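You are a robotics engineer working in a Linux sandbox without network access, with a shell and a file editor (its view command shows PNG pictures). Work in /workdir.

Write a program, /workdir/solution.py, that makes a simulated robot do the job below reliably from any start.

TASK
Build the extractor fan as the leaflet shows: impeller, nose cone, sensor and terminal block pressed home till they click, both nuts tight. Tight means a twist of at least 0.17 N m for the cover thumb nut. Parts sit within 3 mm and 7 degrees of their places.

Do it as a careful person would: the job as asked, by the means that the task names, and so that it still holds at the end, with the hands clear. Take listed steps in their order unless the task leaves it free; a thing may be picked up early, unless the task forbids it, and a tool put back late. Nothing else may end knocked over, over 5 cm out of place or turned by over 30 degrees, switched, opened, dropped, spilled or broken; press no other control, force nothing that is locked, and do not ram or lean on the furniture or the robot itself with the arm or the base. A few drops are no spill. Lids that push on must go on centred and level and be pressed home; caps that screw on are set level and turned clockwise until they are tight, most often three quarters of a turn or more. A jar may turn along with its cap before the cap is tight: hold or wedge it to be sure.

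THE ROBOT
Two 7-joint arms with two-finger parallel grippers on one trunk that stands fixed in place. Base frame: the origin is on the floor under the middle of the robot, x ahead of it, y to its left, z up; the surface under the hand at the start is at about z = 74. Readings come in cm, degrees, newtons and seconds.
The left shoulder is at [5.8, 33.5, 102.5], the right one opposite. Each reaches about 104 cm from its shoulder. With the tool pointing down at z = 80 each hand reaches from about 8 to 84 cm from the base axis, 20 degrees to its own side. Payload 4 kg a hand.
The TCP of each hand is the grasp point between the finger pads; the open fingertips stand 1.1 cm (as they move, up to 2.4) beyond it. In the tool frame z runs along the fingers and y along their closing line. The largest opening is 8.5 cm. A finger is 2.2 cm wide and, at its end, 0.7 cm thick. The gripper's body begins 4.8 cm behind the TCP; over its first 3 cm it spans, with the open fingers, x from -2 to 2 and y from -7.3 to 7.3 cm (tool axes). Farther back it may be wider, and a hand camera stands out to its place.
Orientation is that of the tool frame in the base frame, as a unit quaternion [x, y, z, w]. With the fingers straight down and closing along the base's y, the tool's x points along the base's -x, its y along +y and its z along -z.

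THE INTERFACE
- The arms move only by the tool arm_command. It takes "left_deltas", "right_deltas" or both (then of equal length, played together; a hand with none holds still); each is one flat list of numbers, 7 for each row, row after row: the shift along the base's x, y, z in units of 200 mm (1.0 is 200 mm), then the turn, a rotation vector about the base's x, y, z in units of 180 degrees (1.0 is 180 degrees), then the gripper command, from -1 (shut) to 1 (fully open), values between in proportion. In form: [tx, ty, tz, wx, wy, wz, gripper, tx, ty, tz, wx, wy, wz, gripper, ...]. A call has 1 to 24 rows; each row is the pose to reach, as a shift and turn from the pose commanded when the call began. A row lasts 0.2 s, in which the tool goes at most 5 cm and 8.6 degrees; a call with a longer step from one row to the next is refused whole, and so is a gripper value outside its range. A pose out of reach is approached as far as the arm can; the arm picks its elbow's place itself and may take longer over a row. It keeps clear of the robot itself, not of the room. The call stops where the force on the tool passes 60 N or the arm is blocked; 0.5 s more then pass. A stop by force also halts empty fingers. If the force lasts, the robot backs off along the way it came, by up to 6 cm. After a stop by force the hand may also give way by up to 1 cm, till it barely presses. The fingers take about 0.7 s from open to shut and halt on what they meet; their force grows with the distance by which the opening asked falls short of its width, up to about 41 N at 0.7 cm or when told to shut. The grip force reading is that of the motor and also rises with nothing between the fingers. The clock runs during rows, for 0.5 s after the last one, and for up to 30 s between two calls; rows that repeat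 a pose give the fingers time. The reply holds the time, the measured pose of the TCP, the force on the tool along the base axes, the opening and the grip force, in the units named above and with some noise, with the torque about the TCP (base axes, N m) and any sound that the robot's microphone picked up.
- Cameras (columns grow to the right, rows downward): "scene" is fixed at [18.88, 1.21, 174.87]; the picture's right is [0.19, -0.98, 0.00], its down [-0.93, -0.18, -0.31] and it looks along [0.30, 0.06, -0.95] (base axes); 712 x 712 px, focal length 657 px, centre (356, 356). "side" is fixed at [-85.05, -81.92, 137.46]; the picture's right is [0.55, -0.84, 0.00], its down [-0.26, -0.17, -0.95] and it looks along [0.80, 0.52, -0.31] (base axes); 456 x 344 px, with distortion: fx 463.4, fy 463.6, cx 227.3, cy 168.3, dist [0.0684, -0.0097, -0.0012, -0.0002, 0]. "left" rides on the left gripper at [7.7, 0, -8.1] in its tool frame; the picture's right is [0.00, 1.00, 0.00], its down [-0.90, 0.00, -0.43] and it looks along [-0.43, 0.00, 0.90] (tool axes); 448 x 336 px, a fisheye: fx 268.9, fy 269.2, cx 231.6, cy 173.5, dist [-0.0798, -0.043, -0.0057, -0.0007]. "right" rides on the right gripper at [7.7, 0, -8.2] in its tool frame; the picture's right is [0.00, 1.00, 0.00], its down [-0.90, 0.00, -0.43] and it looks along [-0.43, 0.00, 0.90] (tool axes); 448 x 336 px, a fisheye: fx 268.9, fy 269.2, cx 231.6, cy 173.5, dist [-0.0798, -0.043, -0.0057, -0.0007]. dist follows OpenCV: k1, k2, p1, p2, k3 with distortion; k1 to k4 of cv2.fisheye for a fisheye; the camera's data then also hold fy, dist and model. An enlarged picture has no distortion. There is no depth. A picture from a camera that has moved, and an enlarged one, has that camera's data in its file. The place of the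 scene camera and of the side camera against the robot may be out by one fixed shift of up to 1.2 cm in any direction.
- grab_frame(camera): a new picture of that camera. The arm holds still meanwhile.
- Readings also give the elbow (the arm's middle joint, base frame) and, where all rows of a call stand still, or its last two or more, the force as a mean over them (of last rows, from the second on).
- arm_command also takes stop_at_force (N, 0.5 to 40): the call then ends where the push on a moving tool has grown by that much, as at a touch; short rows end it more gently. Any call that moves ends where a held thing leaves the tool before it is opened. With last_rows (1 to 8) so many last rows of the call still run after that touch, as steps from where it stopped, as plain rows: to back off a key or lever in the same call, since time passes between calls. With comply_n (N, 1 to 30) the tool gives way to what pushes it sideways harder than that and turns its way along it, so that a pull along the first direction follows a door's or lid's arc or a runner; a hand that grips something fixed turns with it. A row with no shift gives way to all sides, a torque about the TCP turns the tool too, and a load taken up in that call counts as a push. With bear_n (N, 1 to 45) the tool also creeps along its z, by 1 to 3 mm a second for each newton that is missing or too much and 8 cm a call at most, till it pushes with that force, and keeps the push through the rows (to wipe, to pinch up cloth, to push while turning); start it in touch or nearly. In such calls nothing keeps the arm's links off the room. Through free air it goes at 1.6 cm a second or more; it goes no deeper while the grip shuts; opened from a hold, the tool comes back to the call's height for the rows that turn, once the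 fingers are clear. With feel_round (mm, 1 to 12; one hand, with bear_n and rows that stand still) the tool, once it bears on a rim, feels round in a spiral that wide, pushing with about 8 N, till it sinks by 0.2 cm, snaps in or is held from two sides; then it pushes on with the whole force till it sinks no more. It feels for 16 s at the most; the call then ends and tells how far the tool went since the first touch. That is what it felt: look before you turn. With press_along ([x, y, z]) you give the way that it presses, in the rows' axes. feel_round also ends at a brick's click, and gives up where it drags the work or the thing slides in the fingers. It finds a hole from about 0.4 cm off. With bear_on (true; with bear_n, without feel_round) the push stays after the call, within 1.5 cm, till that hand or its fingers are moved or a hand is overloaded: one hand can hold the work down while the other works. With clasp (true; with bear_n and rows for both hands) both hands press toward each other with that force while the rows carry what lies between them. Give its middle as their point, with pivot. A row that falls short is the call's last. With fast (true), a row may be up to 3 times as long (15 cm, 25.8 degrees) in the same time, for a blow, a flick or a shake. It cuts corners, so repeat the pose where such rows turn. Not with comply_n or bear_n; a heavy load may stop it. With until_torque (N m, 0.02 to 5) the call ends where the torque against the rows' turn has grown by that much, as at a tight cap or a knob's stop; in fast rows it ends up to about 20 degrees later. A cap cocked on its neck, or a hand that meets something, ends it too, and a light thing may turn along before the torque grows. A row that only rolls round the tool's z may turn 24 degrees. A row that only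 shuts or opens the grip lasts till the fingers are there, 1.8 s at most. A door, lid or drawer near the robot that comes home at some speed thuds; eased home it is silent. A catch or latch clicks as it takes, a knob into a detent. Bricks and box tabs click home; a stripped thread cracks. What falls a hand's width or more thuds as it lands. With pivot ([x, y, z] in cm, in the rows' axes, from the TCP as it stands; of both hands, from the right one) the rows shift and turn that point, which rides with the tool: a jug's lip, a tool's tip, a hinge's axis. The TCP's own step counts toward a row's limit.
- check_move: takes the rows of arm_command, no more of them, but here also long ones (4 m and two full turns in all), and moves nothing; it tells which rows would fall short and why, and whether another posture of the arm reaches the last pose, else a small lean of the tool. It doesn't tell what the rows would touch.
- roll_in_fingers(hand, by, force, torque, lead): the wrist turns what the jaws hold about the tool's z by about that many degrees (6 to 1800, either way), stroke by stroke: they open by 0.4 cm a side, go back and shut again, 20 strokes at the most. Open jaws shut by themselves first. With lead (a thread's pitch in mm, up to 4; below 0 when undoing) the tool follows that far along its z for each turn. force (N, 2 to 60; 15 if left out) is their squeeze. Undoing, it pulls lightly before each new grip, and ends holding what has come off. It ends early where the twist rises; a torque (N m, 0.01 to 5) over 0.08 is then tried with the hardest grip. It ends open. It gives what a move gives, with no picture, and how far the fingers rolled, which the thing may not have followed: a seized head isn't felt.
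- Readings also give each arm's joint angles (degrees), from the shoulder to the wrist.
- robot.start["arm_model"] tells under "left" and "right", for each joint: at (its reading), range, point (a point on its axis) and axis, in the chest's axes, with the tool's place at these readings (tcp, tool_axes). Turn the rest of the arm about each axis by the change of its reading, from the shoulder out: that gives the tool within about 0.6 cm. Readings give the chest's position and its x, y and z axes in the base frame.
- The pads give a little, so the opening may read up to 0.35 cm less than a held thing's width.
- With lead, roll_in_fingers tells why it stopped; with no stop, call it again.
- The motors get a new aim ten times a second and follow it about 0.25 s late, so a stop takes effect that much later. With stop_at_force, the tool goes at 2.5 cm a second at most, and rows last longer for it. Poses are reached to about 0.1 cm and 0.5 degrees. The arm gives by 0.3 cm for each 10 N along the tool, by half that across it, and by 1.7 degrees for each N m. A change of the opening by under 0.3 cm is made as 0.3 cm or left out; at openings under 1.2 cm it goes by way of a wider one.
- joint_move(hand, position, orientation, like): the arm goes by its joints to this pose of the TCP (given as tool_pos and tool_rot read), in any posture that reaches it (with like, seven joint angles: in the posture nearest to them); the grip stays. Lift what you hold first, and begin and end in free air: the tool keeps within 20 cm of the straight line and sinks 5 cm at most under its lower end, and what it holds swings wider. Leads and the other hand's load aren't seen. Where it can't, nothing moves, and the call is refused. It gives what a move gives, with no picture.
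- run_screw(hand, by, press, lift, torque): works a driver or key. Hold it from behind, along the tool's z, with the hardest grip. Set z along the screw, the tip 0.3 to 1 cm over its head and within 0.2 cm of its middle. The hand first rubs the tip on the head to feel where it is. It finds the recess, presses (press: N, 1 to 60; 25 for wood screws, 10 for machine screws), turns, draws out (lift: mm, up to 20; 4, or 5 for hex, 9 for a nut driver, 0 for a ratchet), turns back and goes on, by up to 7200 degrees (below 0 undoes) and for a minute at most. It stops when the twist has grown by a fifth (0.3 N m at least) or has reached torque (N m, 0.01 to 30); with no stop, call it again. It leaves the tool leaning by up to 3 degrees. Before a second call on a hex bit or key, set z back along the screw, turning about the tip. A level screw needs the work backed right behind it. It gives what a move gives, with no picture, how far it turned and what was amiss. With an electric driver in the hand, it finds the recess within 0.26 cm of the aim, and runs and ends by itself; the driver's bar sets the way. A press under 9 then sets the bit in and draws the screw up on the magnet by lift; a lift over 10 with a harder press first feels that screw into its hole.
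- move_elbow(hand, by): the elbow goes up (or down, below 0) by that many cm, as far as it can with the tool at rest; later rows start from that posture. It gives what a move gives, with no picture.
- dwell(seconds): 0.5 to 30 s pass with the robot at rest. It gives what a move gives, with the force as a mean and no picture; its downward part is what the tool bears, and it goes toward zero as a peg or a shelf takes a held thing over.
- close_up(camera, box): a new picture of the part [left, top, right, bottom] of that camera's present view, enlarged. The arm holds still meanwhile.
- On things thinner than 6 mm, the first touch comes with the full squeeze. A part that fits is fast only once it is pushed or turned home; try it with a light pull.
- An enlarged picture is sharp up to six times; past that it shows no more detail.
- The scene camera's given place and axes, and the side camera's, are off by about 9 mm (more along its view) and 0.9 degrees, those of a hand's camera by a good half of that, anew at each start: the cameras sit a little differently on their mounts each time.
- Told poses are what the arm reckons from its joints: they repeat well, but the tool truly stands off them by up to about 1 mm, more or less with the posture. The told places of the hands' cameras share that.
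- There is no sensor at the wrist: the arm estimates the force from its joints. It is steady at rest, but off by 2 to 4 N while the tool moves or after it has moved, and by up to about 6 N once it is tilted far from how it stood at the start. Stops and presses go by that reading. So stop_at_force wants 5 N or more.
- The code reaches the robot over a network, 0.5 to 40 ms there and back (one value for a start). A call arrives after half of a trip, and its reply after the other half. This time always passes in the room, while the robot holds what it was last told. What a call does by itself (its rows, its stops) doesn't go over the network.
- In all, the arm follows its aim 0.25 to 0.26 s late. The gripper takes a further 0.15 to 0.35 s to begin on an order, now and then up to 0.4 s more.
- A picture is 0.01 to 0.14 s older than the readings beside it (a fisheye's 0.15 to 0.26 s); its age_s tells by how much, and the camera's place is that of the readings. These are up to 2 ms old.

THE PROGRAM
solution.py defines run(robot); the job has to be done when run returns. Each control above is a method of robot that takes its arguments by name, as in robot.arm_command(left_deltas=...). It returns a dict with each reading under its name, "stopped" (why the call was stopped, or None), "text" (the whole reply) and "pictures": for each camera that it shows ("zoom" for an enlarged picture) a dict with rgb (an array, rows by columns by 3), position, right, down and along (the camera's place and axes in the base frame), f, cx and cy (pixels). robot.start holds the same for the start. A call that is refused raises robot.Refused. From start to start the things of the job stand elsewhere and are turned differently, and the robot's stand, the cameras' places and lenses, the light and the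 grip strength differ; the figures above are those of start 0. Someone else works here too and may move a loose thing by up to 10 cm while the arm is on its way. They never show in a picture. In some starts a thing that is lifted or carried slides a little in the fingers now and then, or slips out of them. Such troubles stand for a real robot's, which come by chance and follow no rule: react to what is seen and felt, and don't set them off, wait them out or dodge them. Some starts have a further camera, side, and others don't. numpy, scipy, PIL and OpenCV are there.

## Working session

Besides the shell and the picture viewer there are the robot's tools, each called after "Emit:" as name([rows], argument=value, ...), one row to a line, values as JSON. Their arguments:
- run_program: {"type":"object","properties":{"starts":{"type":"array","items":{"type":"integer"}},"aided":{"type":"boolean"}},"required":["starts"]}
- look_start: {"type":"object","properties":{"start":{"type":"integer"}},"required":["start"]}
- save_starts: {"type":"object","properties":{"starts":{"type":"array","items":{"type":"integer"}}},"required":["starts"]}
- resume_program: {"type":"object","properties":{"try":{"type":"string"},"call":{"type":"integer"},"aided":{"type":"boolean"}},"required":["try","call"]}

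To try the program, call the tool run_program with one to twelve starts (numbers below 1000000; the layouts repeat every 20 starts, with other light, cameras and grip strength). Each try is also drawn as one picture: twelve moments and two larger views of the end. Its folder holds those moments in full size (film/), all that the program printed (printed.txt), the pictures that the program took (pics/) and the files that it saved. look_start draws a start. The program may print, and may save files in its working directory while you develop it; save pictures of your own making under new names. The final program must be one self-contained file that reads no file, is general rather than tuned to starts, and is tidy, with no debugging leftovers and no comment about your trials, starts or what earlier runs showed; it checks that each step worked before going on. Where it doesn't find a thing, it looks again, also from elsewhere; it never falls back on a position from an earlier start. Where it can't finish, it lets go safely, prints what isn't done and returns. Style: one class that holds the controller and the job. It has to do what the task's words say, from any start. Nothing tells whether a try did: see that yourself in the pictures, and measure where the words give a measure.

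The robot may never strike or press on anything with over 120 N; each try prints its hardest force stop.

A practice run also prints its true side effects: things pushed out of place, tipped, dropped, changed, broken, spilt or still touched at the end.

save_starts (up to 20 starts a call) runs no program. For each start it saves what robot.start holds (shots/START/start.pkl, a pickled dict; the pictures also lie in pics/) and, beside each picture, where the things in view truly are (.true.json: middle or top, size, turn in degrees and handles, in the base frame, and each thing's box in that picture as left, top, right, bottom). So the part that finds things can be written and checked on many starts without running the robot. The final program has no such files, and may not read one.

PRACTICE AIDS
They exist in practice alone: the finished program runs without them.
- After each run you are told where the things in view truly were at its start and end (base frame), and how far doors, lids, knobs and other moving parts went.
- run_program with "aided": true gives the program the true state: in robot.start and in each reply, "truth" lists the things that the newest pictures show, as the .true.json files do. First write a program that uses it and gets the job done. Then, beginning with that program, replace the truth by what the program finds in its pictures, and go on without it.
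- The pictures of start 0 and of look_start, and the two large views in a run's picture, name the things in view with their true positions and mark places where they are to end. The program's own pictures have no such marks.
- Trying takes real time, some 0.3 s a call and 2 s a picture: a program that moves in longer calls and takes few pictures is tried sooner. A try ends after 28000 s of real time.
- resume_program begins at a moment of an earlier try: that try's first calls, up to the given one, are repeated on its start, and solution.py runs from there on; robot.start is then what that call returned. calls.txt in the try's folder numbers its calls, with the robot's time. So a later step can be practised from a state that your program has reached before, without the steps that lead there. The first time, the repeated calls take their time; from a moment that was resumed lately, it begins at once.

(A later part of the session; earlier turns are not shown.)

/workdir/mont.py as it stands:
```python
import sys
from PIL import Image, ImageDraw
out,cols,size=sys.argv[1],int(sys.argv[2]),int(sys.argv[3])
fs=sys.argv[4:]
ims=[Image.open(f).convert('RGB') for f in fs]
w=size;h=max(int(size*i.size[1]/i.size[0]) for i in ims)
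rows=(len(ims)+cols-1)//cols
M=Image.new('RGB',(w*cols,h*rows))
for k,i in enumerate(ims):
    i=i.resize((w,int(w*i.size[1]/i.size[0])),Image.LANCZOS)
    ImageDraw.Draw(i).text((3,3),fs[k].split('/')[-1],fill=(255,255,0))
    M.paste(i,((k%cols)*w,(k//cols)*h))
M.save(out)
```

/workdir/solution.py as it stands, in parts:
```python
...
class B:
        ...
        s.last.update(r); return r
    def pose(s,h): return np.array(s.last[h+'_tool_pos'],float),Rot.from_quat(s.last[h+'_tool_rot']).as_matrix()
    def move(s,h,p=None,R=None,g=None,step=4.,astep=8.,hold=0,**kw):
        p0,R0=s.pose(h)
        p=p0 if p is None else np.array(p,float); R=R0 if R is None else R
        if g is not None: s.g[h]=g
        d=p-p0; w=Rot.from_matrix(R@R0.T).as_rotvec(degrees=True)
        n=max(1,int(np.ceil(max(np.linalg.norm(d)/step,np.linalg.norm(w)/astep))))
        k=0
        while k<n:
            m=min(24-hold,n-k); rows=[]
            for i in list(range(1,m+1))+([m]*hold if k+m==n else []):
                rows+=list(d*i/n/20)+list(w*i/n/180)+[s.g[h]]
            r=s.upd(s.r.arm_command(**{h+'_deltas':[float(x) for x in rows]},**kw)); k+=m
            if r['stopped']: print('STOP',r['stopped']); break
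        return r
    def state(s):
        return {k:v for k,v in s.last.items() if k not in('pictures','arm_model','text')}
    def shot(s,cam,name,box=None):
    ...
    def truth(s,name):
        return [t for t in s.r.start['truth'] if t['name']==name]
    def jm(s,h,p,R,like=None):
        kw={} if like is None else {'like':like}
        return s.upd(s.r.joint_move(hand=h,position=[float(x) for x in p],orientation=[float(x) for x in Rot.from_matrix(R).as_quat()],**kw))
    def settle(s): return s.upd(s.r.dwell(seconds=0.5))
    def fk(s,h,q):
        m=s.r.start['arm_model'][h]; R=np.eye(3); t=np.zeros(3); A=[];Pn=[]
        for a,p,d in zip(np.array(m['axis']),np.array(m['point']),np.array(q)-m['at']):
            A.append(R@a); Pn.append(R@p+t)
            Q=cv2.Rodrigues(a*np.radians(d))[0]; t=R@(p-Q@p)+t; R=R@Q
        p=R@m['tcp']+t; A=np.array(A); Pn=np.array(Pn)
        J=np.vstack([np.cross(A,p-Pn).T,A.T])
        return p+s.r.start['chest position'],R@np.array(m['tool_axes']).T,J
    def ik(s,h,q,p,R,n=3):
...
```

```bash
cd /workdir && cat > dev/core.py <<'E'
"""Builds the extractor fan of the leaflet, guided by the two hand cameras.

Lengths are in cm and angles in degrees. Poses are 4x4 matrices in the base frame.
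"""
from types import SimpleNamespace as Record

import cv2
import numpy as np
from scipy.spatial.transform import Rotation


# ---------------------------------------------------------------- poses

def frame(position=(0, 0, 0), turn=(0, 0, 0)):
    pose = np.eye(4)
    pose[:3, :3] = cv2.Rodrigues(np.radians(np.array(turn, float)))[0]
    pose[:3, 3] = position
    return pose


def shift(x=0., y=0., z=0.):
    return frame((x, y, z))


def turn(x=0., y=0., z=0.):
    return frame(turn=(x, y, z))


def inv(pose):
    return np.linalg.inv(pose)


def carry(pose, points):
    return np.asarray(points, float) @ pose[:3, :3].T + pose[:3, 3]


def turn_between(a, b):
    """Rotation vector, in base axes, that takes the axes of a to those of b."""
    return Rotation.from_matrix(b[:3, :3] @ a[:3, :3].T).as_rotvec(degrees=True)


def azimuth(vector):
    return np.degrees(np.arctan2(vector[1], vector[0]))


def wrap(angle, period=360.):
    return (angle + period / 2) % period - period / 2


def pointing_down(position, heading=0., lean=0.):
    """Tool pose with its camera toward `heading`; a positive lean raises the camera."""
    return shift(*position) @ turn(z=heading) @ turn(x=180) @ turn(y=lean)


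def norm(vectors):
    return np.linalg.norm(vectors, axis=-1)


# ---------------------------------------------------------------- shapes
# An edge is a row of samples: point, tangent, and the way to its brighter side (or zero).
# A solid is an upright disc or box, hollow where it has an inner size.

def circle(radius, z, x=0., y=0., bright=0):
    count = int(np.clip(radius * 25, 14, 72))
    angles = (np.arange(count) + .5) * 2 * np.pi / count
    out = np.c_[np.cos(angles), np.sin(angles), np.zeros(count)]
    return np.hstack([(x, y, z) + radius * out, np.cross((0, 0, 1), out), bright * out])


def segment(start, end, bright=(0, 0, 0)):
    start, span = np.array(start, float), np.subtract(end, start)
    count = int(np.clip(norm(span) * 4, 3, 24))
    points = start + np.linspace(.1, .9, count)[:, None] * span
    return np.hstack([points, np.tile(np.r_[span / norm(span), bright], (count, 1))])


def rectangle(a, b, z, x=0., y=0., bright=0):
    corners = [(x + a, y - b, z), (x + a, y + b, z), (x - a, y + b, z), (x - a, y - b, z)]
    outward = np.array([(1, 0, 0), (0, 1, 0), (-1, 0, 0), (0, -1, 0)])
    return np.vstack([segment(corners[i], corners[(i + 1) % 4], bright * outward[i])
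                      for i in range(4)])


def cuboid(a, b, z0, z1, x=0., y=0., bright=0):
    uprights = [segment((x + i, y + j, z0), (x + i, y + j, z1)) for i in (-a, a) for j in (-b, b)]
    return np.vstack([rectangle(a, b, z, x, y, bright) for z in (z0, z1)] + uprights)


def disc(radius, z0, z1, x=0., y=0., inner=None):
    return Record(round=True, middle=np.array([x, y]), z0=z0, z1=z1, outer=radius, inner=inner)


def box(half, z0, z1, x=0., y=0., inner=None):
    return Record(round=False, middle=np.array([x, y]), z0=z0, z1=z1, outer=np.array(half),
                  inner=inner and np.array(inner))


def shape(edges, solids, flanks=(), period=0, hue=None, grain=.1):
    """`flanks` (x, y, z0, z1, r0, r1) are round walls, whose outline depends on the viewer.

    The shape repeats every `period` degrees about z (0: round) and is sought at `grain` cm a pixel.
    """
    edges = np.vstack(edges)
    top = max(solid.z1 for solid in solids)
    return Record(edges=edges, solids=solids, flanks=flanks, period=period, hue=hue, grain=grain,
                  height=top, radius=norm(edges[:, :3] - (0, 0, top / 2)).max())


POSTS = ((6.4, -6.4), (-6.4, 6.4))

PLATE = shape(
    [circle(4.885, 4.13, bright=-1), circle(4.59, 4.13, bright=1),
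     circle(2.254, 1.29, bright=-1), circle(1.936, 1.29, bright=1),
     circle(1.23, 1.5, -6.3, -4.5, -1), circle(.94, 1.5, -6.3, -4.5, 1),
     rectangle(7.81, 7.81, 1.39, bright=1), rectangle(8.105, 8.105, 1.39, bright=-1),
     rectangle(8.445, 8.445, .5, bright=-1), rectangle(.54, 2.84, 1.5, 6.4, 1.2, -1),
     cuboid(.94, 1.336, .5, 1.485, -6.4, .5, 1), cuboid(1.843, .94, .5, 1.48, 0, -6.35, 1)]
    + [segment(*carry(turn(z=k), [(r0, .372 * s, .535), (r1, .372 * s, .535), (0, -s, 0)]))
       for k in (0, 90, 180, 270) for s in (-1, 1) for r0, r1 in ((.5, 1.9), (2.4, 4.5))]
    + [circle(.5, 6.82, x, y) for x, y in POSTS],
    [box((8.5, 8.5), 0, .5), box((8.1, 8.1), .5, 1.39, inner=(7.81, 7.81)),
     disc(4.885, .5, 4.13, inner=4.59), disc(2.254, .5, 1.29, inner=1.936),
     disc(1.23, .5, 1.5, -6.3, -4.5, inner=.94), box((.54, 2.84), .5, 1.5, 6.4, 1.2),
     box((.94, 1.336), .5, 1.485, -6.4, .5), box((1.843, .94), .5, 1.48, 0, -6.35)]
    + [disc(r, .5, z, x, y) for x, y in POSTS for r, z in ((.5, 6.82), (.3, 8.3))],
    [(x, y, z0, z1, r, r) for x, y in POSTS for z0, z1, r in ((1.5, 6.82, .5), (6.82, 8.2, .3))],
    period=360, grain=.2)

TRAY = shape([rectangle(11.45, 14.45, 1.2, bright=1)],
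             [box((11.5, 14.5), 0, .4), box((11.5, 14.5), .4, 1.4, inner=(11.1, 14.1))],
             period=180, grain=.3)

MOTOR = shape(
    [circle(1.9, z) for z in (.14, .79, 1.68, 2.24)]
    + [circle(1.75, 2.39), circle(.5, 2.56), circle(.22, 3.8)],
    [disc(1.9, 0, 2.24), disc(1.75, 0, 2.39), disc(.5, 0, 2.56), disc(.3, 0, 3.8)],
    [(0, 0, .1, 2.24, 1.9, 1.9), (0, 0, 2.56, 3.7, .3, .3)])

BLADE = np.array([(1.6, -.81, .2), (4.19, -.81, .2), (4.19, .865, 1.04), (1.6, .865, 1.04)])
IMPELLER = shape(
    [circle(1.39, 2.01), circle(.5, 2.63), circle(.5, 2.03)]
    + [segment(*carry(turn(z=k * 360 / 7), BLADE[i:i + 2])) for k in range(7) for i in range(3)],
    [disc(1.39, 0, 2.01), disc(.5, 0, 2.65)],
    [(0, 0, 1.2, 2.01, 1.39, 1.39), (0, 0, 2.03, 2.63, .5, .5)], period=360 / 7, hue=215)

CONE = shape([circle(1.1, z) for z in (.05, .67)],
             [disc(1.1, 0, .98), disc(.5, 0, 1.5)], [(0, 0, 0, .98, 1.1, 1.1)])

BOARD = shape([cuboid(.19, 2.5, 0, 4.2)], [box((.19, 2.5), 0, 4.2)], period=180, hue=130)

CAPACITOR = shape([circle(.895, .07), circle(.895, 3.7), circle(.76, 3.8)],
                  [disc(.895, 0, 3.7), disc(.76, 0, 3.8)], [(0, 0, 0, 3.7, .895, .895)], hue=48)

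SENSOR = shape([cuboid(.58, .98, .02, 3.38)], [box((.58, .98), .02, 3.38)], period=180, hue=0)

TERMINAL = shape([cuboid(.58, 1.48, .02, 2.98)], [box((.58, 1.48), .02, 2.98)], period=180, hue=24)

COVER = shape(
    [cuboid(8.5, 8.5, 0, 6.7), circle(1.7, 8.11), circle(1.51, 8.3)]
    + [circle(.42, 6.7, x, y, 1) for x, y in POSTS]
    + [circle(2.005 + .749 * k + .338 * i, 6.82, bright=2 * i - 1) for k in range(6) for i in (0, 1)],
    [box((8.5, 8.5), 0, 6.7), disc(1.7, 6.7, 8.11), disc(1.51, 6.7, 8.3)],
    [(0, 0, 6.9, 8.11, 1.7, 1.7)], period=180, grain=.15)

NUT = shape([circle(1.2, 2.15, bright=-1), circle(.33, 2.15, bright=1), circle(1.245, .78), circle(.71, 0)],
            [disc(1.2, .78, 2.15), disc(.71, 0, .78)],
            [(0, 0, .78, 2.1, 1.245, 1.245), (0, 0, 0, .78, .71, .71)])

SHAPES = {'plate': PLATE, 'parts tray': TRAY, 'cover tray': TRAY, 'motor': MOTOR,
          'impeller': IMPELLER, 'nose cone': CONE, 'timer board': BOARD, 'capacitor': CAPACITOR,
          'sensor': SENSOR, 'terminal block': TERMINAL, 'cover': COVER,
          'first nut': NUT, 'second nut': NUT}


def fingertip(opening):
    """How far the fingertips stand beyond the TCP."""
    return .95 * np.sqrt(5.715 ** 2 - (opening / 2 - .49) ** 2) - 2.99


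def gripper(opening):
    """The solids of a hand, in its tool frame."""
    tip, y = fingertip(opening), opening / 2
    fingers = [box(half, z0, z1, y=side * (y + offset)) for side in (-1, 1)
               for half, z0, z1, offset in (((1.1, .33), tip - 3.75, tip, .33),
                                            ((1.1, .3), tip - 4.3, tip - .65, .95),
                                            ((1.8, 1.55), -5.5, tip - 4.2, 1.55))]
    return fingers + [box((2, 6.3 + .14 * opening), -10, -4.9), box((4.6, 4.6), -32, -9.5),
                      box((1.2, 2), -12.2, -8.4, x=-4.2), box((3, 1.4), -11.7, -8.3, x=7),
                      box((4, 4.6), -16.3, -14, x=4)]


def wire(solids):
    """Points along the edges of boxes, close together on the slim ones."""
    points = []
    for solid in solids:
        low = np.r_[solid.middle - solid.outer, solid.z0]
        high = np.r_[solid.middle + solid.outer, solid.z1]
        step = .3 if solid.outer[1] < .5 else .9
        grid = np.stack(np.meshgrid(*[np.linspace(a, b, int((b - a) / step) + 2)
                                      for a, b in zip(low, high)]), -1).reshape(-1, 3)
        points.append(grid[(np.isclose(grid, low) | np.isclose(grid, high)).sum(1) >= 2])
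    return np.vstack(points)


def distance(points, solids):
    """The least distance from any of the points to any of the solids, below zero inside."""
    least = np.inf
    for solid in solids:
        offset = np.abs(points[:, :2] - solid.middle)

        def beyond(size):
            if solid.round:
                return norm(offset) - size
            return norm(np.maximum(offset - size, 0)) + np.minimum((offset - size).max(1), 0)

        across = beyond(solid.outer)
        if solid.inner is not None:
            across = np.maximum(across, -beyond(solid.inner))
        gaps = np.c_[across, np.maximum(solid.z0 - points[:, 2], points[:, 2] - solid.z1)]
        least = min(least, (norm(np.maximum(gaps, 0)) + np.minimum(gaps.max(1), 0)).min())
    return least


def hidden(points, eye, solids, slack=.03):
    """Which of the points the solids hide from the eye."""
    rays = np.where(np.abs(eye - points) < 1e-9, 1e-9, eye - points)
    result = np.zeros(len(points), bool)
    for solid in solids:
        start, ray = points[:, :2] - solid.middle, rays[:, :2]

        def crossing(size):
            if solid.round:
                a, b = (ray * ray).sum(1), (start * ray).sum(1)
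                root = np.sqrt(np.maximum(b * b - a * ((start * start).sum(1) - size ** 2), 0))
                return (-b - root) / a, (-b + root) / a
            sides = np.stack([(-size - start) / ray, (size - start) / ray])
            return sides.min(0).max(1), sides.max(0).min(1)

        levels = (np.array([[solid.z0 + slack], [solid.z1 - slack]]) - points[:, 2]) / rays[:, 2]
        enter, leave = crossing(solid.outer - slack)
        first = np.maximum(np.maximum(levels.min(0), enter), 0)
        last = np.minimum(np.minimum(levels.max(0), leave), 1)
        hit = first < last
        if solid.inner is not None:
            enter, leave = crossing(solid.inner + slack)
            hit &= (first < enter) | (last > leave)
        result |= hit
    return result


def outline(model, eye):
    """The edge samples of a shape that an eye, given in the shape's frame, can see."""
    edges = [model.edges]
    for x, y, z0, z1, r0, r1 in model.flanks:
        toward = eye[:2] - (x, y)
        cosine = (r0 + (r1 - r0) / (z1 - z0) * (eye[2] - z0)) / max(norm(toward), 1e-6)
        if abs(cosine) < 1:
            for angle in np.radians(azimuth(toward)) + np.arccos(cosine) * np.array([-1, 1]):
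                c, s = np.cos(angle), np.sin(angle)
                edges.append(segment((x + r0 * c, y + r0 * s, z0), (x + r1 * c, y + r1 * s, z1)))
    edges = np.vstack(edges)
    return edges[~hidden(edges[:, :3], eye, model.solids)]


# ---------------------------------------------------------------- the robot and the job

SIDE = {'left': 1, 'right': -1}
MOUNT = shift(7.7, 0, -8.15) @ turn(y=-25.47) @ turn(z=90)
UPPER_ARM, FOREARM, WRIST = 42., 31.4, 30.95
TRAY_FLOOR = .4

# How far a pose may be off along and about x, y and z.
FREE = (2, 2, 2, 5, 5, 10)
RESTING = (1, 1, .01, .1, .1, 10)


class Unfinished(Exception):
    """A step of the job could not be done."""


class FanBuilder:
    def __init__(self, robot):
        self.robot = robot
        self.readings = dict(robot.start)
        self.lens = {hand: robot.start['pictures'][hand] for hand in SIDE}
        self.bias = {hand: np.eye(4) for hand in SIDE}
        self.mount = {hand: MOUNT for hand in SIDE}
        self.white = {hand: np.ones(3) for hand in SIDE}
        self.asked = {hand: 8.5 for hand in SIDE}
        self.held = {hand: None for hand in SIDE}
        self.where = {}
        self.table = 74.
        self.still = False

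    # ------------------------------------------------------------ moving

    def call(self, control, **arguments):
        reply = getattr(self.robot, control)(**arguments)
        self.readings.update(reply)
        self.still = control == 'dwell'
        return reply

    def read(self, hand, name):
        return np.array(self.readings[f'{hand}_{name}'], float)

    def pose(self, hand):
        """The tool's pose from the readings, less the offset that they have against the camera's."""
        pose = shift(*self.read(hand, 'tool_pos') + self.bias[hand][:3, 3])
        told = Rotation.from_quat(self.read(hand, 'tool_rot')).as_matrix()
        pose[:3, :3] = self.bias[hand][:3, :3] @ told
        return pose

    def shoulder(self, hand):
        return np.array(self.robot.start['arm_model'][hand]['point'][1]) + self.robot.start['chest position']

    def posture(self, hand, pose, elbow=None):
        """Shoulder-to-wrist distance, wrist bend and wrist twist, with the elbow up unless given."""
        wrist = pose[:3, 3] - WRIST * pose[:3, 2]
        span = wrist - self.shoulder(hand)
        length = norm(span)
        if elbow is None:
            along = min((UPPER_ARM ** 2 - FOREARM ** 2 + length ** 2) / (2 * length), UPPER_ARM)
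            up = np.cross(span, np.cross((0, .25 * SIDE[hand], 1), span))
            elbow = (self.shoulder(hand) + along * span / length
                     + np.sqrt(UPPER_ARM ** 2 - along ** 2) * up / norm(up))
        forearm = pose[:3, :3].T @ (wrist - elbow)
        return length, np.degrees(np.arccos(forearm[2] / norm(forearm))), azimuth(forearm)

    def strain(self, hand, pose):
        """Near 0 for an easy posture, 1 and more where the arm is at one of its limits."""
        length, bend, twist = self.posture(hand, pose)
        return max((length - 60) / 12.3, (36 - length) / 8, (bend - 85) / 27, (abs(twist) - 70) / 80, 0)

    def path(self, hand, start, goal, step=3.):
        """Poses on a straight, eased way, rolling in the direction that the wrist allows."""
        axis = np.cross(start[:3, 2], goal[:3, 2])
        lean = axis / max(norm(axis), 1e-9) * np.degrees(np.arctan2(norm(axis), start[:3, 2] @ goal[:3, 2]))
        roll = azimuth((inv(turn(*lean) @ start) @ goal)[:, 0])
        needed = self.posture(hand, start)[2] - self.posture(hand, goal)[2]
        roll = needed + wrap(roll - needed)
        span = goal[:3, 3] - start[:3, 3]
        count = int(1.3 * max(norm(span) / step, np.hypot(roll, norm(lean)) / 8.3)) + 1
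        poses = []
        for t in np.arange(1, count + 1) / count:
            t -= .3 * np.sin(2 * np.pi * t) / (2 * np.pi)
            pose = turn(*lean * t) @ start @ turn(z=roll * t)
            pose[:3, 3] = start[:3, 3] + span * t
            poses.append(pose)
        return poses

    def follow(self, hand, poses, **options):
        """Plays poses as rows; returns the last reply."""
        start = self.pose(hand)
        for first in range(0, len(poses), 24):
            rows = [np.r_[(pose[:3, 3] - start[:3, 3]) / 20, turn_between(start, pose) / 180,
                          self.asked[hand] / 4.25 - 1] for pose in poses[first:first + 24]]
            reply = self.call('arm_command', **{hand + '_deltas': np.ravel(rows).tolist()}, **options)
            if reply['stopped']:
                break
            start = poses[first + len(rows) - 1]
        return reply

    def move(self, hand, goal, step=3., **options):
        return self.follow(hand, self.path(hand, self.pose(hand), goal, step), **options)

    def grip(self, hand, opening):
        self.asked[hand] = float(np.clip(opening, 0, 8.5))
        self.follow(hand, [self.pose(hand)])
        return float(self.read(hand, 'opening'))

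    def clearance(self, points, ignore=()):
        """The least distance from points to the table and to the things that are known."""
        least = points[:, 2].min() - self.table
        for name, pose in self.where.items():
            if name not in ignore:
                model = SHAPES[name]
                local = carry(inv(pose), points)
                local = local[norm(local - (0, 0, model.height / 2)) < model.radius + 3]
                if len(local):
                    least = min(least, distance(local, model.solids))
        return least

    def travel(self, hand, goal, opening=None):
        """Goes to a pose by the lowest way that keeps the hand and its load clear."""
        if opening is not None:
            self.asked[hand] = float(np.clip(opening, 0, 8.5))
        points = np.vstack([wire(gripper(w)) for w in (self.read(hand, 'opening'), self.asked[hand])])
        if self.held[hand]:
            points = np.vstack([points, carry(self.held[hand].pose, SHAPES[self.held[hand].name].edges[:, :3])])
        start = self.pose(hand)
        for height in np.arange(min(start[2, 3], goal[2, 3]), self.table + 36, 1.5):
            above = [shift(z=max(height - pose[2, 3], 0)) @ pose for pose in (start, goal)]
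            if all(self.clearance(carry(pose, points)) > 1.2
                   for pose in [above[0]] + self.path(hand, *above, step=1.5)):
                break
        poses = []
        for a, b in zip([start] + above, above + [goal]):
            if not np.allclose(a, b):
                poses += self.path(hand, a, b)
        return self.follow(hand, poses or [goal])

    def park(self, hand):
        self.travel(hand, pointing_down((38, 42 * SIDE[hand], self.table + 32)), 8.5)

    # ------------------------------------------------------------ seeing

    def picture(self, hand, point, size):
        """An enlarged picture, about `size` cm wide, of the place round a point."""
        if not self.still:
            self.call('dwell', seconds=.5)
        lens = self.lens[hand]
        local = carry(inv(self.pose(hand) @ self.mount[hand]), point)
        square = local[:2] + size / 2 * np.array([[-1, -1], [1, -1], [1, 1], [-1, 1]])
        matrix = np.array([[lens['f'], 0, lens['cx']], [0, lens['fy'], lens['cy']], [0, 0, 1]])
        u, v = cv2.fisheye.distortPoints(square[None] / local[2], matrix, np.array(lens['dist']))[0].T
        rows, columns = lens['rgb'].shape[:2]
        left, top = np.clip([max(u[0], u[3]), max(v[0], v[1])], 0, [columns - 40, rows - 40])
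        right, bottom = np.clip([min(u[1], u[2]), min(v[2], v[3])], [left + 40, top + 40], [columns, rows])
        shot = self.robot.close_up(camera=hand, box=[int(left), int(top), int(right), int(bottom)])
        shot = shot['pictures']['zoom']
        camera = shift(*shot['position'])
        camera[:3, :3] = Rotation.from_matrix(np.c_[shot['right'], shot['down'], shot['along']]).as_matrix()
        tool = camera @ inv(MOUNT)
        self.bias[hand] = np.eye(4)
        told = self.pose(hand)
        self.bias[hand] = frame(tool[:3, 3] - told[:3, 3], turn_between(told, tool))
        image = cv2.GaussianBlur(10 * np.sqrt(shot['rgb'].astype(np.float32) + 4), (0, 0), .8)
        return Record(hand=hand, tool=tool, rgb=shot['rgb'], image=image, f=shot['f'],
                      centre=np.array([shot['cx'], shot['cy']]) - .5, opening=self.read(hand, 'opening'),
                      noise=float(np.median(norm(np.diff(image, axis=1)))) / np.sqrt(3))

    def camera(self, view):
        return view.tool @ self.mount[view.hand]

    def project(self, view, points):
        local = carry(inv(self.camera(view)), points)
        return local[:, :2] / np.maximum(local[:, 2:], 1e-3) * view.f + view.centre, local[:, 2]

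    def sample(self, image, pixels):
        pixels = pixels.astype(np.float32)
        return cv2.remap(image, pixels[..., 0], pixels[..., 1], cv2.INTER_LINEAR,
                         borderMode=cv2.BORDER_REPLICATE)

    def in_sight(self, view, points, name):
        """Which points lie in the picture, behind neither the fingers nor another known thing."""
        eye = self.camera(view)[:3, 3]
        pixels, depth = self.project(view, points)
        seen = (depth > 1) & (pixels > 5).all(1) & (pixels < np.array(view.image.shape[1::-1]) - 6).all(1)
        screens = [(view.tool, gripper(view.opening)[:7], -.03)]
        screens += [(pose, SHAPES[other].solids, .06) for other, pose in self.where.items() if other != name]
        load = self.held[view.hand]
        if load and load.name != name:
            screens.append((view.tool @ load.pose, SHAPES[load.name].solids, -.1))
        for pose, solids, slack in screens:
            seen &= ~hidden(carry(inv(pose), points), carry(inv(pose), eye), solids, slack)
        return seen

    def match(self, view, name, pose, window):
        """Pairs a thing's edge samples with the picture's edges up to `window` cm beside them."""
        edges = outline(SHAPES[name], carry(inv(pose), self.camera(view)[:3, 3]))
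        edges = edges[self.in_sight(view, carry(pose, edges[:, :3]), name)]
        pixels, depth = self.project(view, carry(pose, edges[:, :3]))
        along, bright = (self.project(view, carry(pose, edges[:, :3] + .01 * edges[:, i:i + 3]))[0] - pixels
                         for i in (3, 6))
        if len(edges) == 0:
            return Record(view=view, points=np.zeros((0, 3)), planes=np.zeros((0, 3)),
                          weights=np.zeros(0), offsets=np.zeros(0), sought=0, pixel=1.)
        along /= norm(along)[:, None] + 1e-9
        across = along[:, ::-1] * (-1, 1)
        pixel = np.median(depth) / view.f
        reach = max(3, int(window / pixel) + 2)
        steps = np.arange(-reach - 1, reach + 2)
        line = pixels[:, None] + steps[:, None] * across[:, None]
        profile = sum(self.sample(view.image, line + k * along[:, None]) for k in range(-2, 3)) / 5
        slope = (profile[:, 2:] - profile[:, :-2]) / 2
        strength = norm(slope) / np.sqrt(3)
        strength[slope.sum(2) * (bright * across).sum(1)[:, None] < 0] = 0
        before, middle, after = strength[:, :-2], strength[:, 1:-1], strength[:, 2:]
        steps = steps[2:-2]
        peaks = (middle >= before) & (middle > after) & (middle > max(.6, 1.5 * view.noise))
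        merit = peaks * np.sqrt(middle) * np.exp(-(steps / reach) ** 2)
        found = np.nonzero(merit.max(1) > 0)[0]
        best = merit.argmax(1)[found]
        before, middle, after = before[found, best], middle[found, best], after[found, best]
        offsets = steps[best] + .5 * (before - after) / np.minimum(before - 2 * middle + after, -1e-6)
        across = across[found]
        spots = (pixels[found] + offsets[:, None] * across - view.centre) / view.f
        planes = np.c_[across, -(across * spots).sum(1)]
        return Record(view=view, points=edges[found, :3], planes=planes / norm(planes)[:, None],
                      weights=np.minimum(middle / 4, 1), offsets=offsets * pixel,
                      sought=len(edges), pixel=pixel)

    def adjust(self, matches, pose, guess, spread, window, axes, calibrate=False):
        """Least squares of the matches for a pose near `guess`, and for the camera's mount if asked."""
        hand = matches[0].view.hand
        stiffness = 1 / np.r_[spread, (1, 1, 1, 2, 2, 2) if calibrate else [1e-6] * 6] ** 2
        for _ in range(6):
            astray = inv(MOUNT) @ self.mount[hand]
            prior = np.r_[axes.T @ (pose[:3, 3] - guess[:3, 3]), axes.T @ turn_between(guess, pose),
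                          calibrate * astray[:3, 3], calibrate * turn_between(np.eye(4), astray)]
            normal, gradient = np.diag(stiffness), stiffness * prior
            for match in matches:
                camera = self.camera(match.view)
                points = carry(pose, match.points)
                local, planes = carry(inv(camera), points), match.planes @ camera[:3, :3].T
                errors = (local * match.planes).sum(1)
                slopes = np.hstack([planes @ axes, np.radians(np.cross(points - pose[:3, 3], planes) @ axes),
                                    -match.planes, np.radians(np.cross(match.planes, local))])
                scale = max(window / 4, match.pixel / 2)
                weights = match.weights / (scale ** 2 + errors ** 2) * min(1, 30 / max(len(errors), 1))
                normal += slopes.T @ (weights[:, None] * slopes)
                gradient += slopes.T @ (weights * errors)
            change = -np.linalg.solve(normal, gradient)
            position = pose[:3, 3] + axes @ change[:3]
            pose = turn(*axes @ change[3:6]) @ pose
            pose[:3, 3] = position
            if calibrate:
                self.mount[hand] = self.mount[hand] @ frame(change[6:9], change[9:])
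        return pose

    def fit(self, views, name, guess, spread=RESTING, window=.3, axes=np.eye(3), calibrate=False):
        """Refines a pose; also returns the share of the visible edges that the pictures bear out."""
        pose = guess
        for width in np.geomspace(window, .05, 5):
            matches = [self.match(view, name, pose, width) for view in views]
            pose = self.adjust(matches, pose, guess, spread, width, axes, calibrate)
        matches = [self.match(view, name, pose, .1) for view in views]
        close = sum((np.abs(m.offsets) < max(.04, m.pixel)).sum() for m in matches)
        return pose, close / max(sum(m.sought for m in matches), 20)

    def tint(self, hand, rgb, hue):
        """How well each pixel shows a hue, from 0 to 1."""
        hsv = cv2.cvtColor((rgb / self.white[hand]).astype(np.float32), cv2.COLOR_RGB2HSV)
        width = 12 if hue < 90 else 35
        return (np.clip(2 - np.abs(wrap(hsv[..., 0] - hue)) / width * 1.5, 0, 1)
                * np.clip((hsv[..., 1] - .25) / .25, 0, 1))

    def top_view(self, view, hue, corner, count, grain):
        """Edge directions and colour of a picture, laid out on a level grid from a corner."""
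        camera = self.camera(view)
        lens = np.array([[view.f, 0, view.centre[0]], [0, view.f, view.centre[1]], [0, 0, 1]])
        warp = lens @ camera[:3, :3].T @ np.c_[[grain, 0, 0], [0, grain, 0], corner - camera[:3, 3]]
        blur = max(.3, .4 * grain * view.f / (camera[2, 3] - corner[2]))

        def flatten(image):
            return cv2.warpPerspective(cv2.GaussianBlur(image, (0, 0), blur), warp, (count, count),
                                       flags=cv2.INTER_LINEAR | cv2.WARP_INVERSE_MAP)

        valid = cv2.erode(flatten(np.ones(view.image.shape[:2], np.float32)), np.ones((5, 5))) > .99
        image = flatten(view.image)
        dx, dy = (cv2.Sobel(image, cv2.CV_32F, i, 1 - i, scale=1 / 8) * valid[..., None] for i in (1, 0))
        xx, yy, xy = (cv2.GaussianBlur(p.mean(2), (0, 0), .8) for p in (dx * dx, dy * dy, dx * dy))
        power = xx + yy + 1 + 4 * (np.median((xx + yy)[valid]) if valid.any() else 0)
        colour = 0 * xx if hue is None else self.tint(view.hand, flatten(view.rgb.astype(np.float32)), hue)
        return np.dstack([(xx - yy) / power, 2 * xy / power, colour]).astype(np.float32)

    def template(self, model, pose, eye, origin, margin):
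        """What top_view shows of a shape at a pose, `margin` pixels each way from an origin."""
        edges = outline(model, carry(inv(pose), eye))
        rays = [carry(pose, points) - eye for points in (edges[:, :3], edges[:, :3] + .01 * edges[:, 3:6])]
        spots, ahead = (((eye + ray * (origin[2] - eye[2]) / ray[:, 2:]) - origin)[:, :2] for ray in rays)
        angles = 2 * np.arctan2(*(ahead - spots).T[::-1])
        cells = np.clip(np.round(spots / model.grain).astype(np.int32) + margin, 0, 2 * margin)
        result = np.zeros((2 * margin + 1, 2 * margin + 1, 3), np.float32)
        np.add.at(result, (cells[:, 1], cells[:, 0]), -np.c_[np.cos(angles), np.sin(angles), 0 * angles] / len(cells))
        if model.hue is not None:
            inside = cv2.fillConvexPoly(np.zeros(result.shape[:2], np.float32), cv2.convexHull(cells), 1)
            around = cv2.dilate(inside, np.ones((9, 9))) - cv2.dilate(inside, np.ones((3, 3)))
            result[..., 2] = inside / inside.sum() - around / max(around.sum(), 1)
        return result

    def scan(self, view, name, rest, centre, reach, count=1, fine=False):
        """The best (score, pose) pairs for a thing that lies in a rest pose within reach of a point."""
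        model = SHAPES[name]
        eye, grain = self.camera(view)[:3, 3], model.grain
        middle = carry(rest, (0, 0, model.height / 2))
        rest = shift(*-middle) @ rest
        margin = int(1.4 * model.radius / grain) + 6
        tiles = int(np.ceil(reach / (45 * grain)))
        tile = 2 * int(reach / tiles / grain) + 1
        corner = np.r_[centre[:2] - (tiles * tile // 2 + margin) * grain, centre[2] + middle[2]]
        features = self.top_view(view, model.hue, corner, tiles * tile + 2 * margin, grain)
        period = model.period if rest[2, 2] > .9 else 360
        yaws = np.arange(0, period or 1, np.degrees((2 if fine else 6) * grain / model.radius))
        scores = np.zeros((len(yaws), tiles * tile, tiles * tile), np.float32)
        for i in range(0, tiles * tile, tile):
            for j in range(0, tiles * tile, tile):
                patch = features[i:i + tile + 2 * margin, j:j + tile + 2 * margin]
                origin = corner + grain * np.array([j + margin + tile // 2, i + margin + tile // 2, 0])
                if patch[margin:-margin, margin:-margin].any():
                    for k, yaw in enumerate(yaws):
                        template = self.template(model, shift(*origin) @ turn(z=yaw) @ rest, eye, origin, margin)
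                        scores[k, i:i + tile, j:j + tile] = cv2.matchTemplate(patch, template, cv2.TM_CCORR)
        best, found = scores.max(0), []
        for _ in range(count):
            _, score, _, (j, i) = cv2.minMaxLoc(best)
            spot = corner + grain * np.array([j + margin, i + margin, 0])
            if fine:
                found.append((score, shift(*spot) @ turn(z=yaws[scores[:, i, j].argmax()]) @ rest))
            else:
                found += self.scan(view, name, shift(*middle) @ rest, np.r_[spot[:2], centre[2]], 8 * grain, fine=True)
            cv2.circle(best, (j, i), 15, -1, -1)
        return sorted(found, key=lambda pair: -pair[0])

    def overview(self, hand, centre, heading=0.):
        """A wide picture from high above a place on the table."""
        tool = pointing_down((0, 0, 0), heading, 14)
        tool[:3, 3] = np.r_[centre[:2], self.table + 43] - carry(tool, MOUNT[:3, 3])
        self.travel(hand, tool, 8.5)
        return self.picture(hand, np.r_[centre[:2], self.table], 44)

    def calibrate(self, hand, centre):
        """Finds the plate, then the true mount of a hand's camera from views of it all round."""
        view = self.overview(hand, centre)
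        plate = self.scan(view, 'plate', np.eye(4), np.r_[centre[:2], self.table], 20, 2)[0][1]
        plate, _ = self.fit([view], 'plate', plate, FREE, .6)
        self.where['plate'] = plate
        matches = [self.match(view, 'plate', plate, .1)]
        for offset, heading, lean, sway in (((0, 0, 24), 0, 0, 0), ((-3, 0, 15), 0, 25, 0),
                                            ((0, 0, 13), 80, 0, 0), ((0, 5, 16), 0, 0, -15),
                                            ((0, 0, 13), 0, 0, 0), ((0, -5, 16), 0, 0, 15),
                                            ((0, 0, 13), -80, 0, 0)):
            self.travel(hand, pointing_down(plate[:3, 3] + offset, heading, lean) @ turn(x=sway))
            view = self.picture(hand, plate[:3, 3] + (0, 0, 2), 22)
            seen = self.scan(view, 'plate', np.eye(4), plate[:3, 3], 2.5, fine=True)[0][1]
            seen, share = self.fit([view], 'plate', seen, FREE, .6)
            if share > .35:
                matches.append(self.match(view, 'plate', seen, .1))
                plate = self.adjust(matches, plate, plate, (2, 2, 2, .2, .2, 10), .3, np.eye(3), True)
        views = [match.view for match in matches]
        plate = shift(*plate[:3, 3]) @ turn(z=azimuth(plate[:, 0]))
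        plate, share = self.fit(views, 'plate', plate, (2, 2, 2, .02, .02, 10), .2, calibrate=True)
        self.where['plate'], self.table = plate, plate[2, 3]
        pixels, _ = self.project(views[1], carry(plate, circle(4.74, 4.13)[:, :3]))
        white = np.median(self.sample(views[1].rgb, pixels[None])[0], axis=0)
        self.white[hand] = white / white.mean()
        return share
E
cat > dev/harness.py <<'E'


# ================= dev harness =================
import pickle, time, os
from PIL import Image
TN={'plate':'fan back plate','parts tray':'fan parts tray','cover tray':'fan cover tray','motor':'fan motor','impeller':'impeller','nose cone':'nose cone','timer board':'timer board','capacitor':'capacitor','sensor':'humidity sensor','terminal block':'terminal block','cover':'fan cover','first nut':'cover thumb nut','second nut':'cover thumb nut'}
np.set_printoptions(precision=3,suppress=True,linewidth=200)
class Spy:
    def __init__(s,r): s.r=r; s.start=r.start; s.Refused=r.Refused; s.n=0; s.log=open('log.txt','a'); s.truth={}; s.note(r.start)
    def note(s,rep):
        for t in rep.get('truth') or []:
            if t['name']!='cover thumb nut': s.truth[t['name']]=t
        n=[t for t in rep.get('truth') or [] if t['name']=='cover thumb nut']
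        if n: s.truth['nuts']=n
    def __getattr__(s,k):
        def f(**a):
            rep=getattr(s.r,k)(**a); s.n+=1; s.note(rep)
            h=a.get('hand') or ('left' if 'left_deltas' in a else 'right' if 'right_deltas' in a else None)
            line=f"{s.n} {k} { {x:(len(v)//7 if x.endswith('deltas') else v) for x,v in a.items()} }"
            if h: line+=f" t={rep.get('time')} pos={rep.get(h+'_tool_pos')} F={rep.get(h+'_ft_force')} T={rep.get(h+'_ft_torque')} w={rep.get(h+'_opening')} g={rep.get(h+'_gripper_force')} q={rep.get(h+'_joint angles')}"
            extra=[l for l in rep['text'].split('\n') if not l.startswith(('left','right','time','chest','truth'))] if k not in('close_up','grab_frame') else []
            if rep['stopped']: line+=' STOPPED '+str(rep['stopped'])
            s.log.write(line+(' || '+' '.join(extra) if extra else '')+'\n'); s.log.flush()
            return rep
        return f
class Dev(FanBuilder):
    keep=True
    def __init__(s,robot):
        if 'pictures' not in robot.start or 'arm_model' not in robot.start or robot.start.get('time',0)>0:
            s.robot=None; s.raw=robot; return
        super().__init__(Spy(robot)); s.start0=robot.start; s.nv=0
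    def say(s,*a):
        print(*a); s.robot.log.write('# '+' '.join(str(x) for x in a)+'\n'); s.robot.log.flush()
    def log(s,*a): s.robot.log.write('# '+' '.join(str(x) for x in a)+'\n'); s.robot.log.flush()
    def state(s): return {k:v for k,v in s.__dict__.items() if k not in('robot','raw')}
    def mark(s,tag):
        s.call('dwell',seconds=.5); st=s.state(); st['n']=s.robot.n; pickle.dump(st,open(f'mark_{tag}.pkl','wb')); s.log('MARK',tag,s.robot.n)
    def resume(s,path):
        st=pickle.load(open(path,'rb')); now=s.raw.start; s.robot=Spy(s.raw); s.robot.n=st.pop('n'); s.__dict__.update(st); s.robot.start=s.start0; s.readings.update(now)
    def picture(s,hand,point,size):
        v=super().picture(hand,point,size); s.nv+=1; v.n=s.robot.n
        if s.keep:
            d=dict(v.__dict__); d.pop('image'); d['rgb']=cv2.imencode('.png',v.rgb)[1]
            pickle.dump(dict(view=d,mount=dict(s.mount),white=dict(s.white),where=dict(s.where),held=dict(s.held),table=s.table,truth=dict(s.robot.truth)),open(f'view{s.robot.n:04d}.pkl','wb'))
        return v
    def draw(s,view,name,pose,tag=''):
        im=cv2.resize((255*(view.rgb/255)**.7).astype(np.uint8),None,fx=1.5,fy=1.5,interpolation=cv2.INTER_CUBIC)
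        for nm,ps in (zip(name,pose) if isinstance(name,list) else [(name,pose)]):
            E=outline(SHAPES[nm],carry(inv(ps),s.camera(view)[:3,3])); P=carry(ps,E[:,:3]); P=P[s.in_sight(view,P,nm)]
            for u in (s.project(view,P)[0]+.5)*1.5-.5: cv2.circle(im,tuple(np.round(u*16).astype(int)),14,(255,0,255),-1,cv2.LINE_AA,4)
        if tag is not None: Image.fromarray(im).save(f'd{view.n:04d}{tag}.jpg',quality=90)
        return im
    def err(s,name,pose):
        c=carry(pose,(0,0,SHAPES[name].height/2)); T=s.robot.truth
        L=T.get('nuts',[]) if 'nut' in name else [T[TN[name]]] if TN[name] in T else []
        if not L: return c.round(2)
        t=min(L,key=lambda t:norm(c-t['centre'])); return f"d={(c-t['centre']).round(2)} dyaw={wrap(azimuth(pose[:,0])-t['yaw'],90):.1f} tilt={t['tilt']}"
E
cat > dev/x1.py <<'E'

FLAT=shift(z=.6)@turn(y=90)
def run(robot):
    s=Dev(robot)
    s.park('right'); t=time.process_time()
    sh=s.calibrate('left',np.array([50.,2.])); m=inv(MOUNT)@s.mount['left']
    s.say('left',round(sh,2),m[:3,3],turn_between(np.eye(4),m),s.err('plate',s.where['plate']),s.white['left'],'cpu',round(time.process_time()-t,1))
    c=s.where['plate'][:3,3]+(3,27,0)
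    v=s.overview('left',c); t=time.process_time(); N=[];P=[]
    for name,rest,lev in(('parts tray',np.eye(4),0),('motor',np.eye(4),.4),('impeller',np.eye(4),.4),('nose cone',np.eye(4),.4),('timer board',np.eye(4),.4),('capacitor',np.eye(4),.4),('sensor',FLAT,.4),('terminal block',FLAT,.4)):
        f=s.scan(v,name,rest,c+(0,0,lev),12 if lev==0 else 20,3); p,sh=s.fit([v],name,f[0][1]); N.append(name); P.append(p)
        s.log(name,[round(a,2) for a,_ in f],round(sh,2),s.err(name,p),round(time.process_time()-t,1))
    s.draw(v,N,P)
    s.where.update(zip(N,P)); s.mark('a')
    for name,p in zip(N[1:],P[1:]):
        c=carry(p,(0,0,SHAPES[name].height/2))
        s.travel('left',pointing_down((c[0],c[1],s.table+9),-40),6); v=s.picture('left',c,SHAPES[name].radius*2+2.5)
        q,sh=s.fit([v],name,p); s.log(name,round(sh,2),s.err(name,q)); s.draw(v,name,q)
    s.park('left'); P0=s.where['plate']
    sh=s.calibrate('right',P0[:3,3]); m=inv(MOUNT)@s.mount['right']
    s.say('right',round(sh,2),m[:3,3],turn_between(np.eye(4),m),s.err('plate',s.where['plate']),s.where['plate'][:3,3]-P0[:3,3],s.white['right'])
    c=s.where['plate'][:3,3]+(3,-28,0); v=s.overview('right',c); N=[];P=[];t=time.process_time()
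    for name,lev in(('cover tray',0),('cover',.4),('first nut',.4)):
        f=s.scan(v,name,np.eye(4),c+(0,0,lev),12 if lev==0 else 20,4)
        for k in range(1+('nut' in name)):
            p,sh=s.fit([v],name,f[k][1]); N.append(name if k==0 else 'second nut'); P.append(p)
            s.log(name,[round(a,2) for a,_ in f],round(sh,2),s.err(name,p),round(time.process_time()-t,1))
    s.draw(v,N,P); s.where.update(zip(N,P))
    for name,p in zip(N[1:],P[1:]):
        c=carry(p,(0,0,SHAPES[name].height/2))
        s.travel('right',pointing_down((c[0],c[1],s.table+(14 if name=='cover' else 9)),90),6); v=s.picture('right',c,SHAPES[name].radius*2+2.5)
        q,sh=s.fit([v],name,p); s.log(name,round(sh,2),s.err(name,q)); s.draw(v,name,q)
    s.park('right')
E
cat > mk.sh <<'E'
#!/bin/bash
# mk.sh experiment.py : core + harness + experiment -> solution.py
cd /workdir; sed '/^def run(robot)/,$d' dev/core.py | cat - dev/harness.py dev/$1 > solution.py; python3 -c "import ast;ast.parse(open('solution.py').read())" && python3 -c "import solution"
E
chmod +x mk.sh; ./mk.sh x1.py
```

```text
(no output)
```

Emit:
run_program(starts=[0], aided=true)

```text
start 0: the program ran to its end; ended at 168 s after 90 calls; force stops 0; side effects: none; picture: runs/008_start0/film.png
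truly, at the start (base frame, cm): fan back plate middle [41.8, 0.3, 78.1], turned -76.0 degrees; fan motor middle [35.1, 22.1, 76.3], turned -88.0 degrees; timer board middle [52.1, 22.7, 76.5], turned -88.0 degrees; capacitor middle [53.3, 26.5, 76.3], turned 18.0 degrees; fan cover middle [48.4, -25.7, 78.6], turned 172.0 degrees; impeller middle [34.6, 32.9, 75.7], turned -161.0 degrees; nose cone middle [41.4, 24.6, 75.1], turned 37.0 degrees; humidity sensor middle [43.0, 37.3, 75.0], turned -102.0 degrees; terminal block middle [50.0, 31.3, 75.0], turned 28.0 degrees; cover thumb nut middle [33.4, -16.5, 75.5], turned -1.0 degrees; cover thumb nut middle [31.8, -30.0, 75.5], turned -60.0 degrees; fan parts tray middle [44.4, 28.5, 74.7], turned -88.0 degrees; fan leaflet middle [78.0, 11.9, 87.3], turned -104.0 degrees; fan cover tray middle [44.3, -26.1, 74.6], turned -101.0 degrees
truly, at the end (base frame, cm): fan back plate middle [41.8, 0.3, 78.1], turned -76.0 degrees; fan motor middle [35.1, 22.1, 76.3], turned -88.0 degrees; timer board middle [52.1, 22.7, 76.5], turned -88.0 degrees; capacitor middle [53.3, 26.5, 76.3], turned 18.0 degrees; fan cover middle [48.4, -25.7, 78.6], turned 172.0 degrees; impeller middle [34.6, 32.9, 75.7], turned -161.0 degrees; nose cone middle [41.4, 24.6, 75.1], turned 37.0 degrees; humidity sensor middle [43.0, 37.3, 75.0], turned -102.0 degrees; terminal block middle [50.0, 31.3, 75.0], turned 28.0 degrees; cover thumb nut middle [33.4, -16.5, 75.5], turned -1.0 degrees; cover thumb nut middle [31.8, -30.0, 75.5], turned -60.0 degrees; fan parts tray middle [44.4, 28.5, 74.7], turned -88.0 degrees; fan cover tray middle [44.3, -26.1, 74.6], turned -101.0 degrees
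left 0.89 [0.567 0.268 0.374] [-0.315  0.345  0.016] d=[-0.03  0.09  0.1 ] dyaw=0.4 tilt=0 [1.039 1.035 0.926] cpu 17.7
right 0.89 [0.107 0.192 0.967] [ 0.472 -0.11  -0.05 ] d=[ 0.01 -0.09  0.04] dyaw=0.4 tilt=0 [ 0.043 -0.189 -0.06 ] [1.073 1.028 0.899]
```

```bash
cd /workdir && grep '^#' runs/008_start0/log.txt; head -8 runs/008_start0/log.txt; python3 mont.py v.png 4 470 runs/008_start0/d*.jpg
```

```text
# left 0.89 [0.567 0.268 0.374] [-0.315  0.345  0.016] d=[-0.03  0.09  0.1 ] dyaw=0.4 tilt=0 [1.039 1.035 0.926] cpu 17.7
# parts tray [0.0, 0.0, 0.0] 0.0 d=[-14.03 -15.51   0.05] dyaw=-2.0 tilt=0 1.1
# motor [0.85, 0.5, 0.24] 0.53 d=[0.01 0.11 0.05] dyaw=-8.4 tilt=0 1.3
# impeller [1.45, 0.7, 0.63] 0.89 d=[-0.07  0.05  0.07] dyaw=24.8 tilt=0 2.4
# nose cone [0.95, 0.92, 0.44] 1.0 d=[-0.02  0.13  0.1 ] dyaw=-31.7 tilt=0 2.5
# timer board [0.85, 0.68, 0.45] 0.75 d=[-0.05  0.17  0.05] dyaw=0.1 tilt=0 4.5
# capacitor [1.14, 0.86, 0.27] 0.48 d=[-0.08  0.08  0.05] dyaw=-5.4 tilt=0 4.6
# sensor [1.72, 0.69, 0.52] 0.97 d=[-0.05  0.1   0.05] dyaw=-24.1 tilt=90 6.3
# terminal block [1.8, 1.08, 0.52] 0.85 d=[-0.08  0.07  0.05] dyaw=-23.4 tilt=90 8.3
# MARK a 31
# motor 0.85 d=[0.02 0.06 0.05] dyaw=-9.6 tilt=0
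# impeller 0.93 d=[-0.02  0.05  0.07] dyaw=24.2 tilt=0
# nose cone 0.97 d=[0.03 0.11 0.1 ] dyaw=-35.0 tilt=0
# timer board 0.86 d=[-0.01  0.13  0.05] dyaw=0.1 tilt=0
# capacitor 0.99 d=[-0.04  0.1   0.05] dyaw=-6.4 tilt=0
# sensor 0.99 d=[0.04 0.11 0.05] dyaw=-3.4 tilt=90
# terminal block 0.96 d=[-0.06  0.1   0.05] dyaw=-1.3 tilt=90
# right 0.89 [0.107 0.192 0.967] [ 0.472 -0.11  -0.05 ] d=[ 0.01 -0.09  0.04] dyaw=0.4 tilt=0 [ 0.043 -0.189 -0.06 ] [1.073 1.028 0.899]
# cover tray [0.0, 0.0, 0.0, 0.0] 0.0 d=[-13.89 -16.09   0.09] dyaw=11.0 tilt=0 1.8
# cover [0.89, 0.73, 0.71, 0.62] 0.95 d=[-0.02 -0.06 -0.06] dyaw=0.0 tilt=0 10.9
# first nut [0.83, 0.76, 0.41, 0.39] 0.82 d=[ 0.04 -0.08 -0.04] dyaw=-30.1 tilt=0 11.0
# first nut [0.83, 0.76, 0.41, 0.39] 0.76 d=[ 0.05 -0.14 -0.04] dyaw=4.5 tilt=0 11.1
# cover 0.96 d=[-0.05 -0.12 -0.05] dyaw=0.1 tilt=0
# first nut 0.76 d=[ 0.01 -0.12 -0.04] dyaw=-31.8 tilt=0
# second nut 0.63 d=[ 0.03 -0.16 -0.04] dyaw=6.5 tilt=0
1 arm_command {'right_deltas': 24} t=5.4 pos=[38.81, -38.09, 106.52] F=[-1.0, 2.2, -1.6] T=[-0.26, -0.08, -0.07] w=8.51 g=0.1 q=[-6.7, 3.2, 2.7, 99.7, -0.4, 76.9, 32.7]
2 arm_command {'right_deltas': 5} t=6.9 pos=[37.95, -42.08, 105.96] F=[-0.1, 1.3, -0.4] T=[-0.28, -0.06, 0.02] w=8.51 g=0.0 q=[-9.9, 3.7, 6.9, 100.3, -0.7, 76.3, 16.9]
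3 arm_command {'left_deltas': 24} t=12.2 pos=[45.11, 4.68, 106.46] F=[0.6, 0.7, 0.7] T=[-0.09, 0.09, -0.15] w=8.51 g=0.1 q=[22.3, 19.2, -26.4, 83.1, 18.2, 71.9, -27.8]
4 arm_command {'left_deltas': 5} t=13.8 pos=[44.57, 2.01, 107.17] F=[0.5, 0.8, -0.5] T=[-0.16, 0.13, -0.11] w=8.51 g=0.0 q=[29.7, 19.6, -21.8, 81.1, 18.7, 72.4, -54.0]
5 dwell {'seconds': 0.5}
6 close_up {'camera': 'left', 'box': [123, 23, 340, 248]}
7 arm_command {'left_deltas': 5} t=23.8 pos=[42.29, 1.13, 98.35] F=[2.0, 1.6, 1.0] T=[-0.37, 0.2, 0.02] w=8.51 g=0.0 q=[25.6, 28.8, -24.7, 83.1, 12.3, 70.8, -51.9]
8 dwell {'seconds': 0.5}
```

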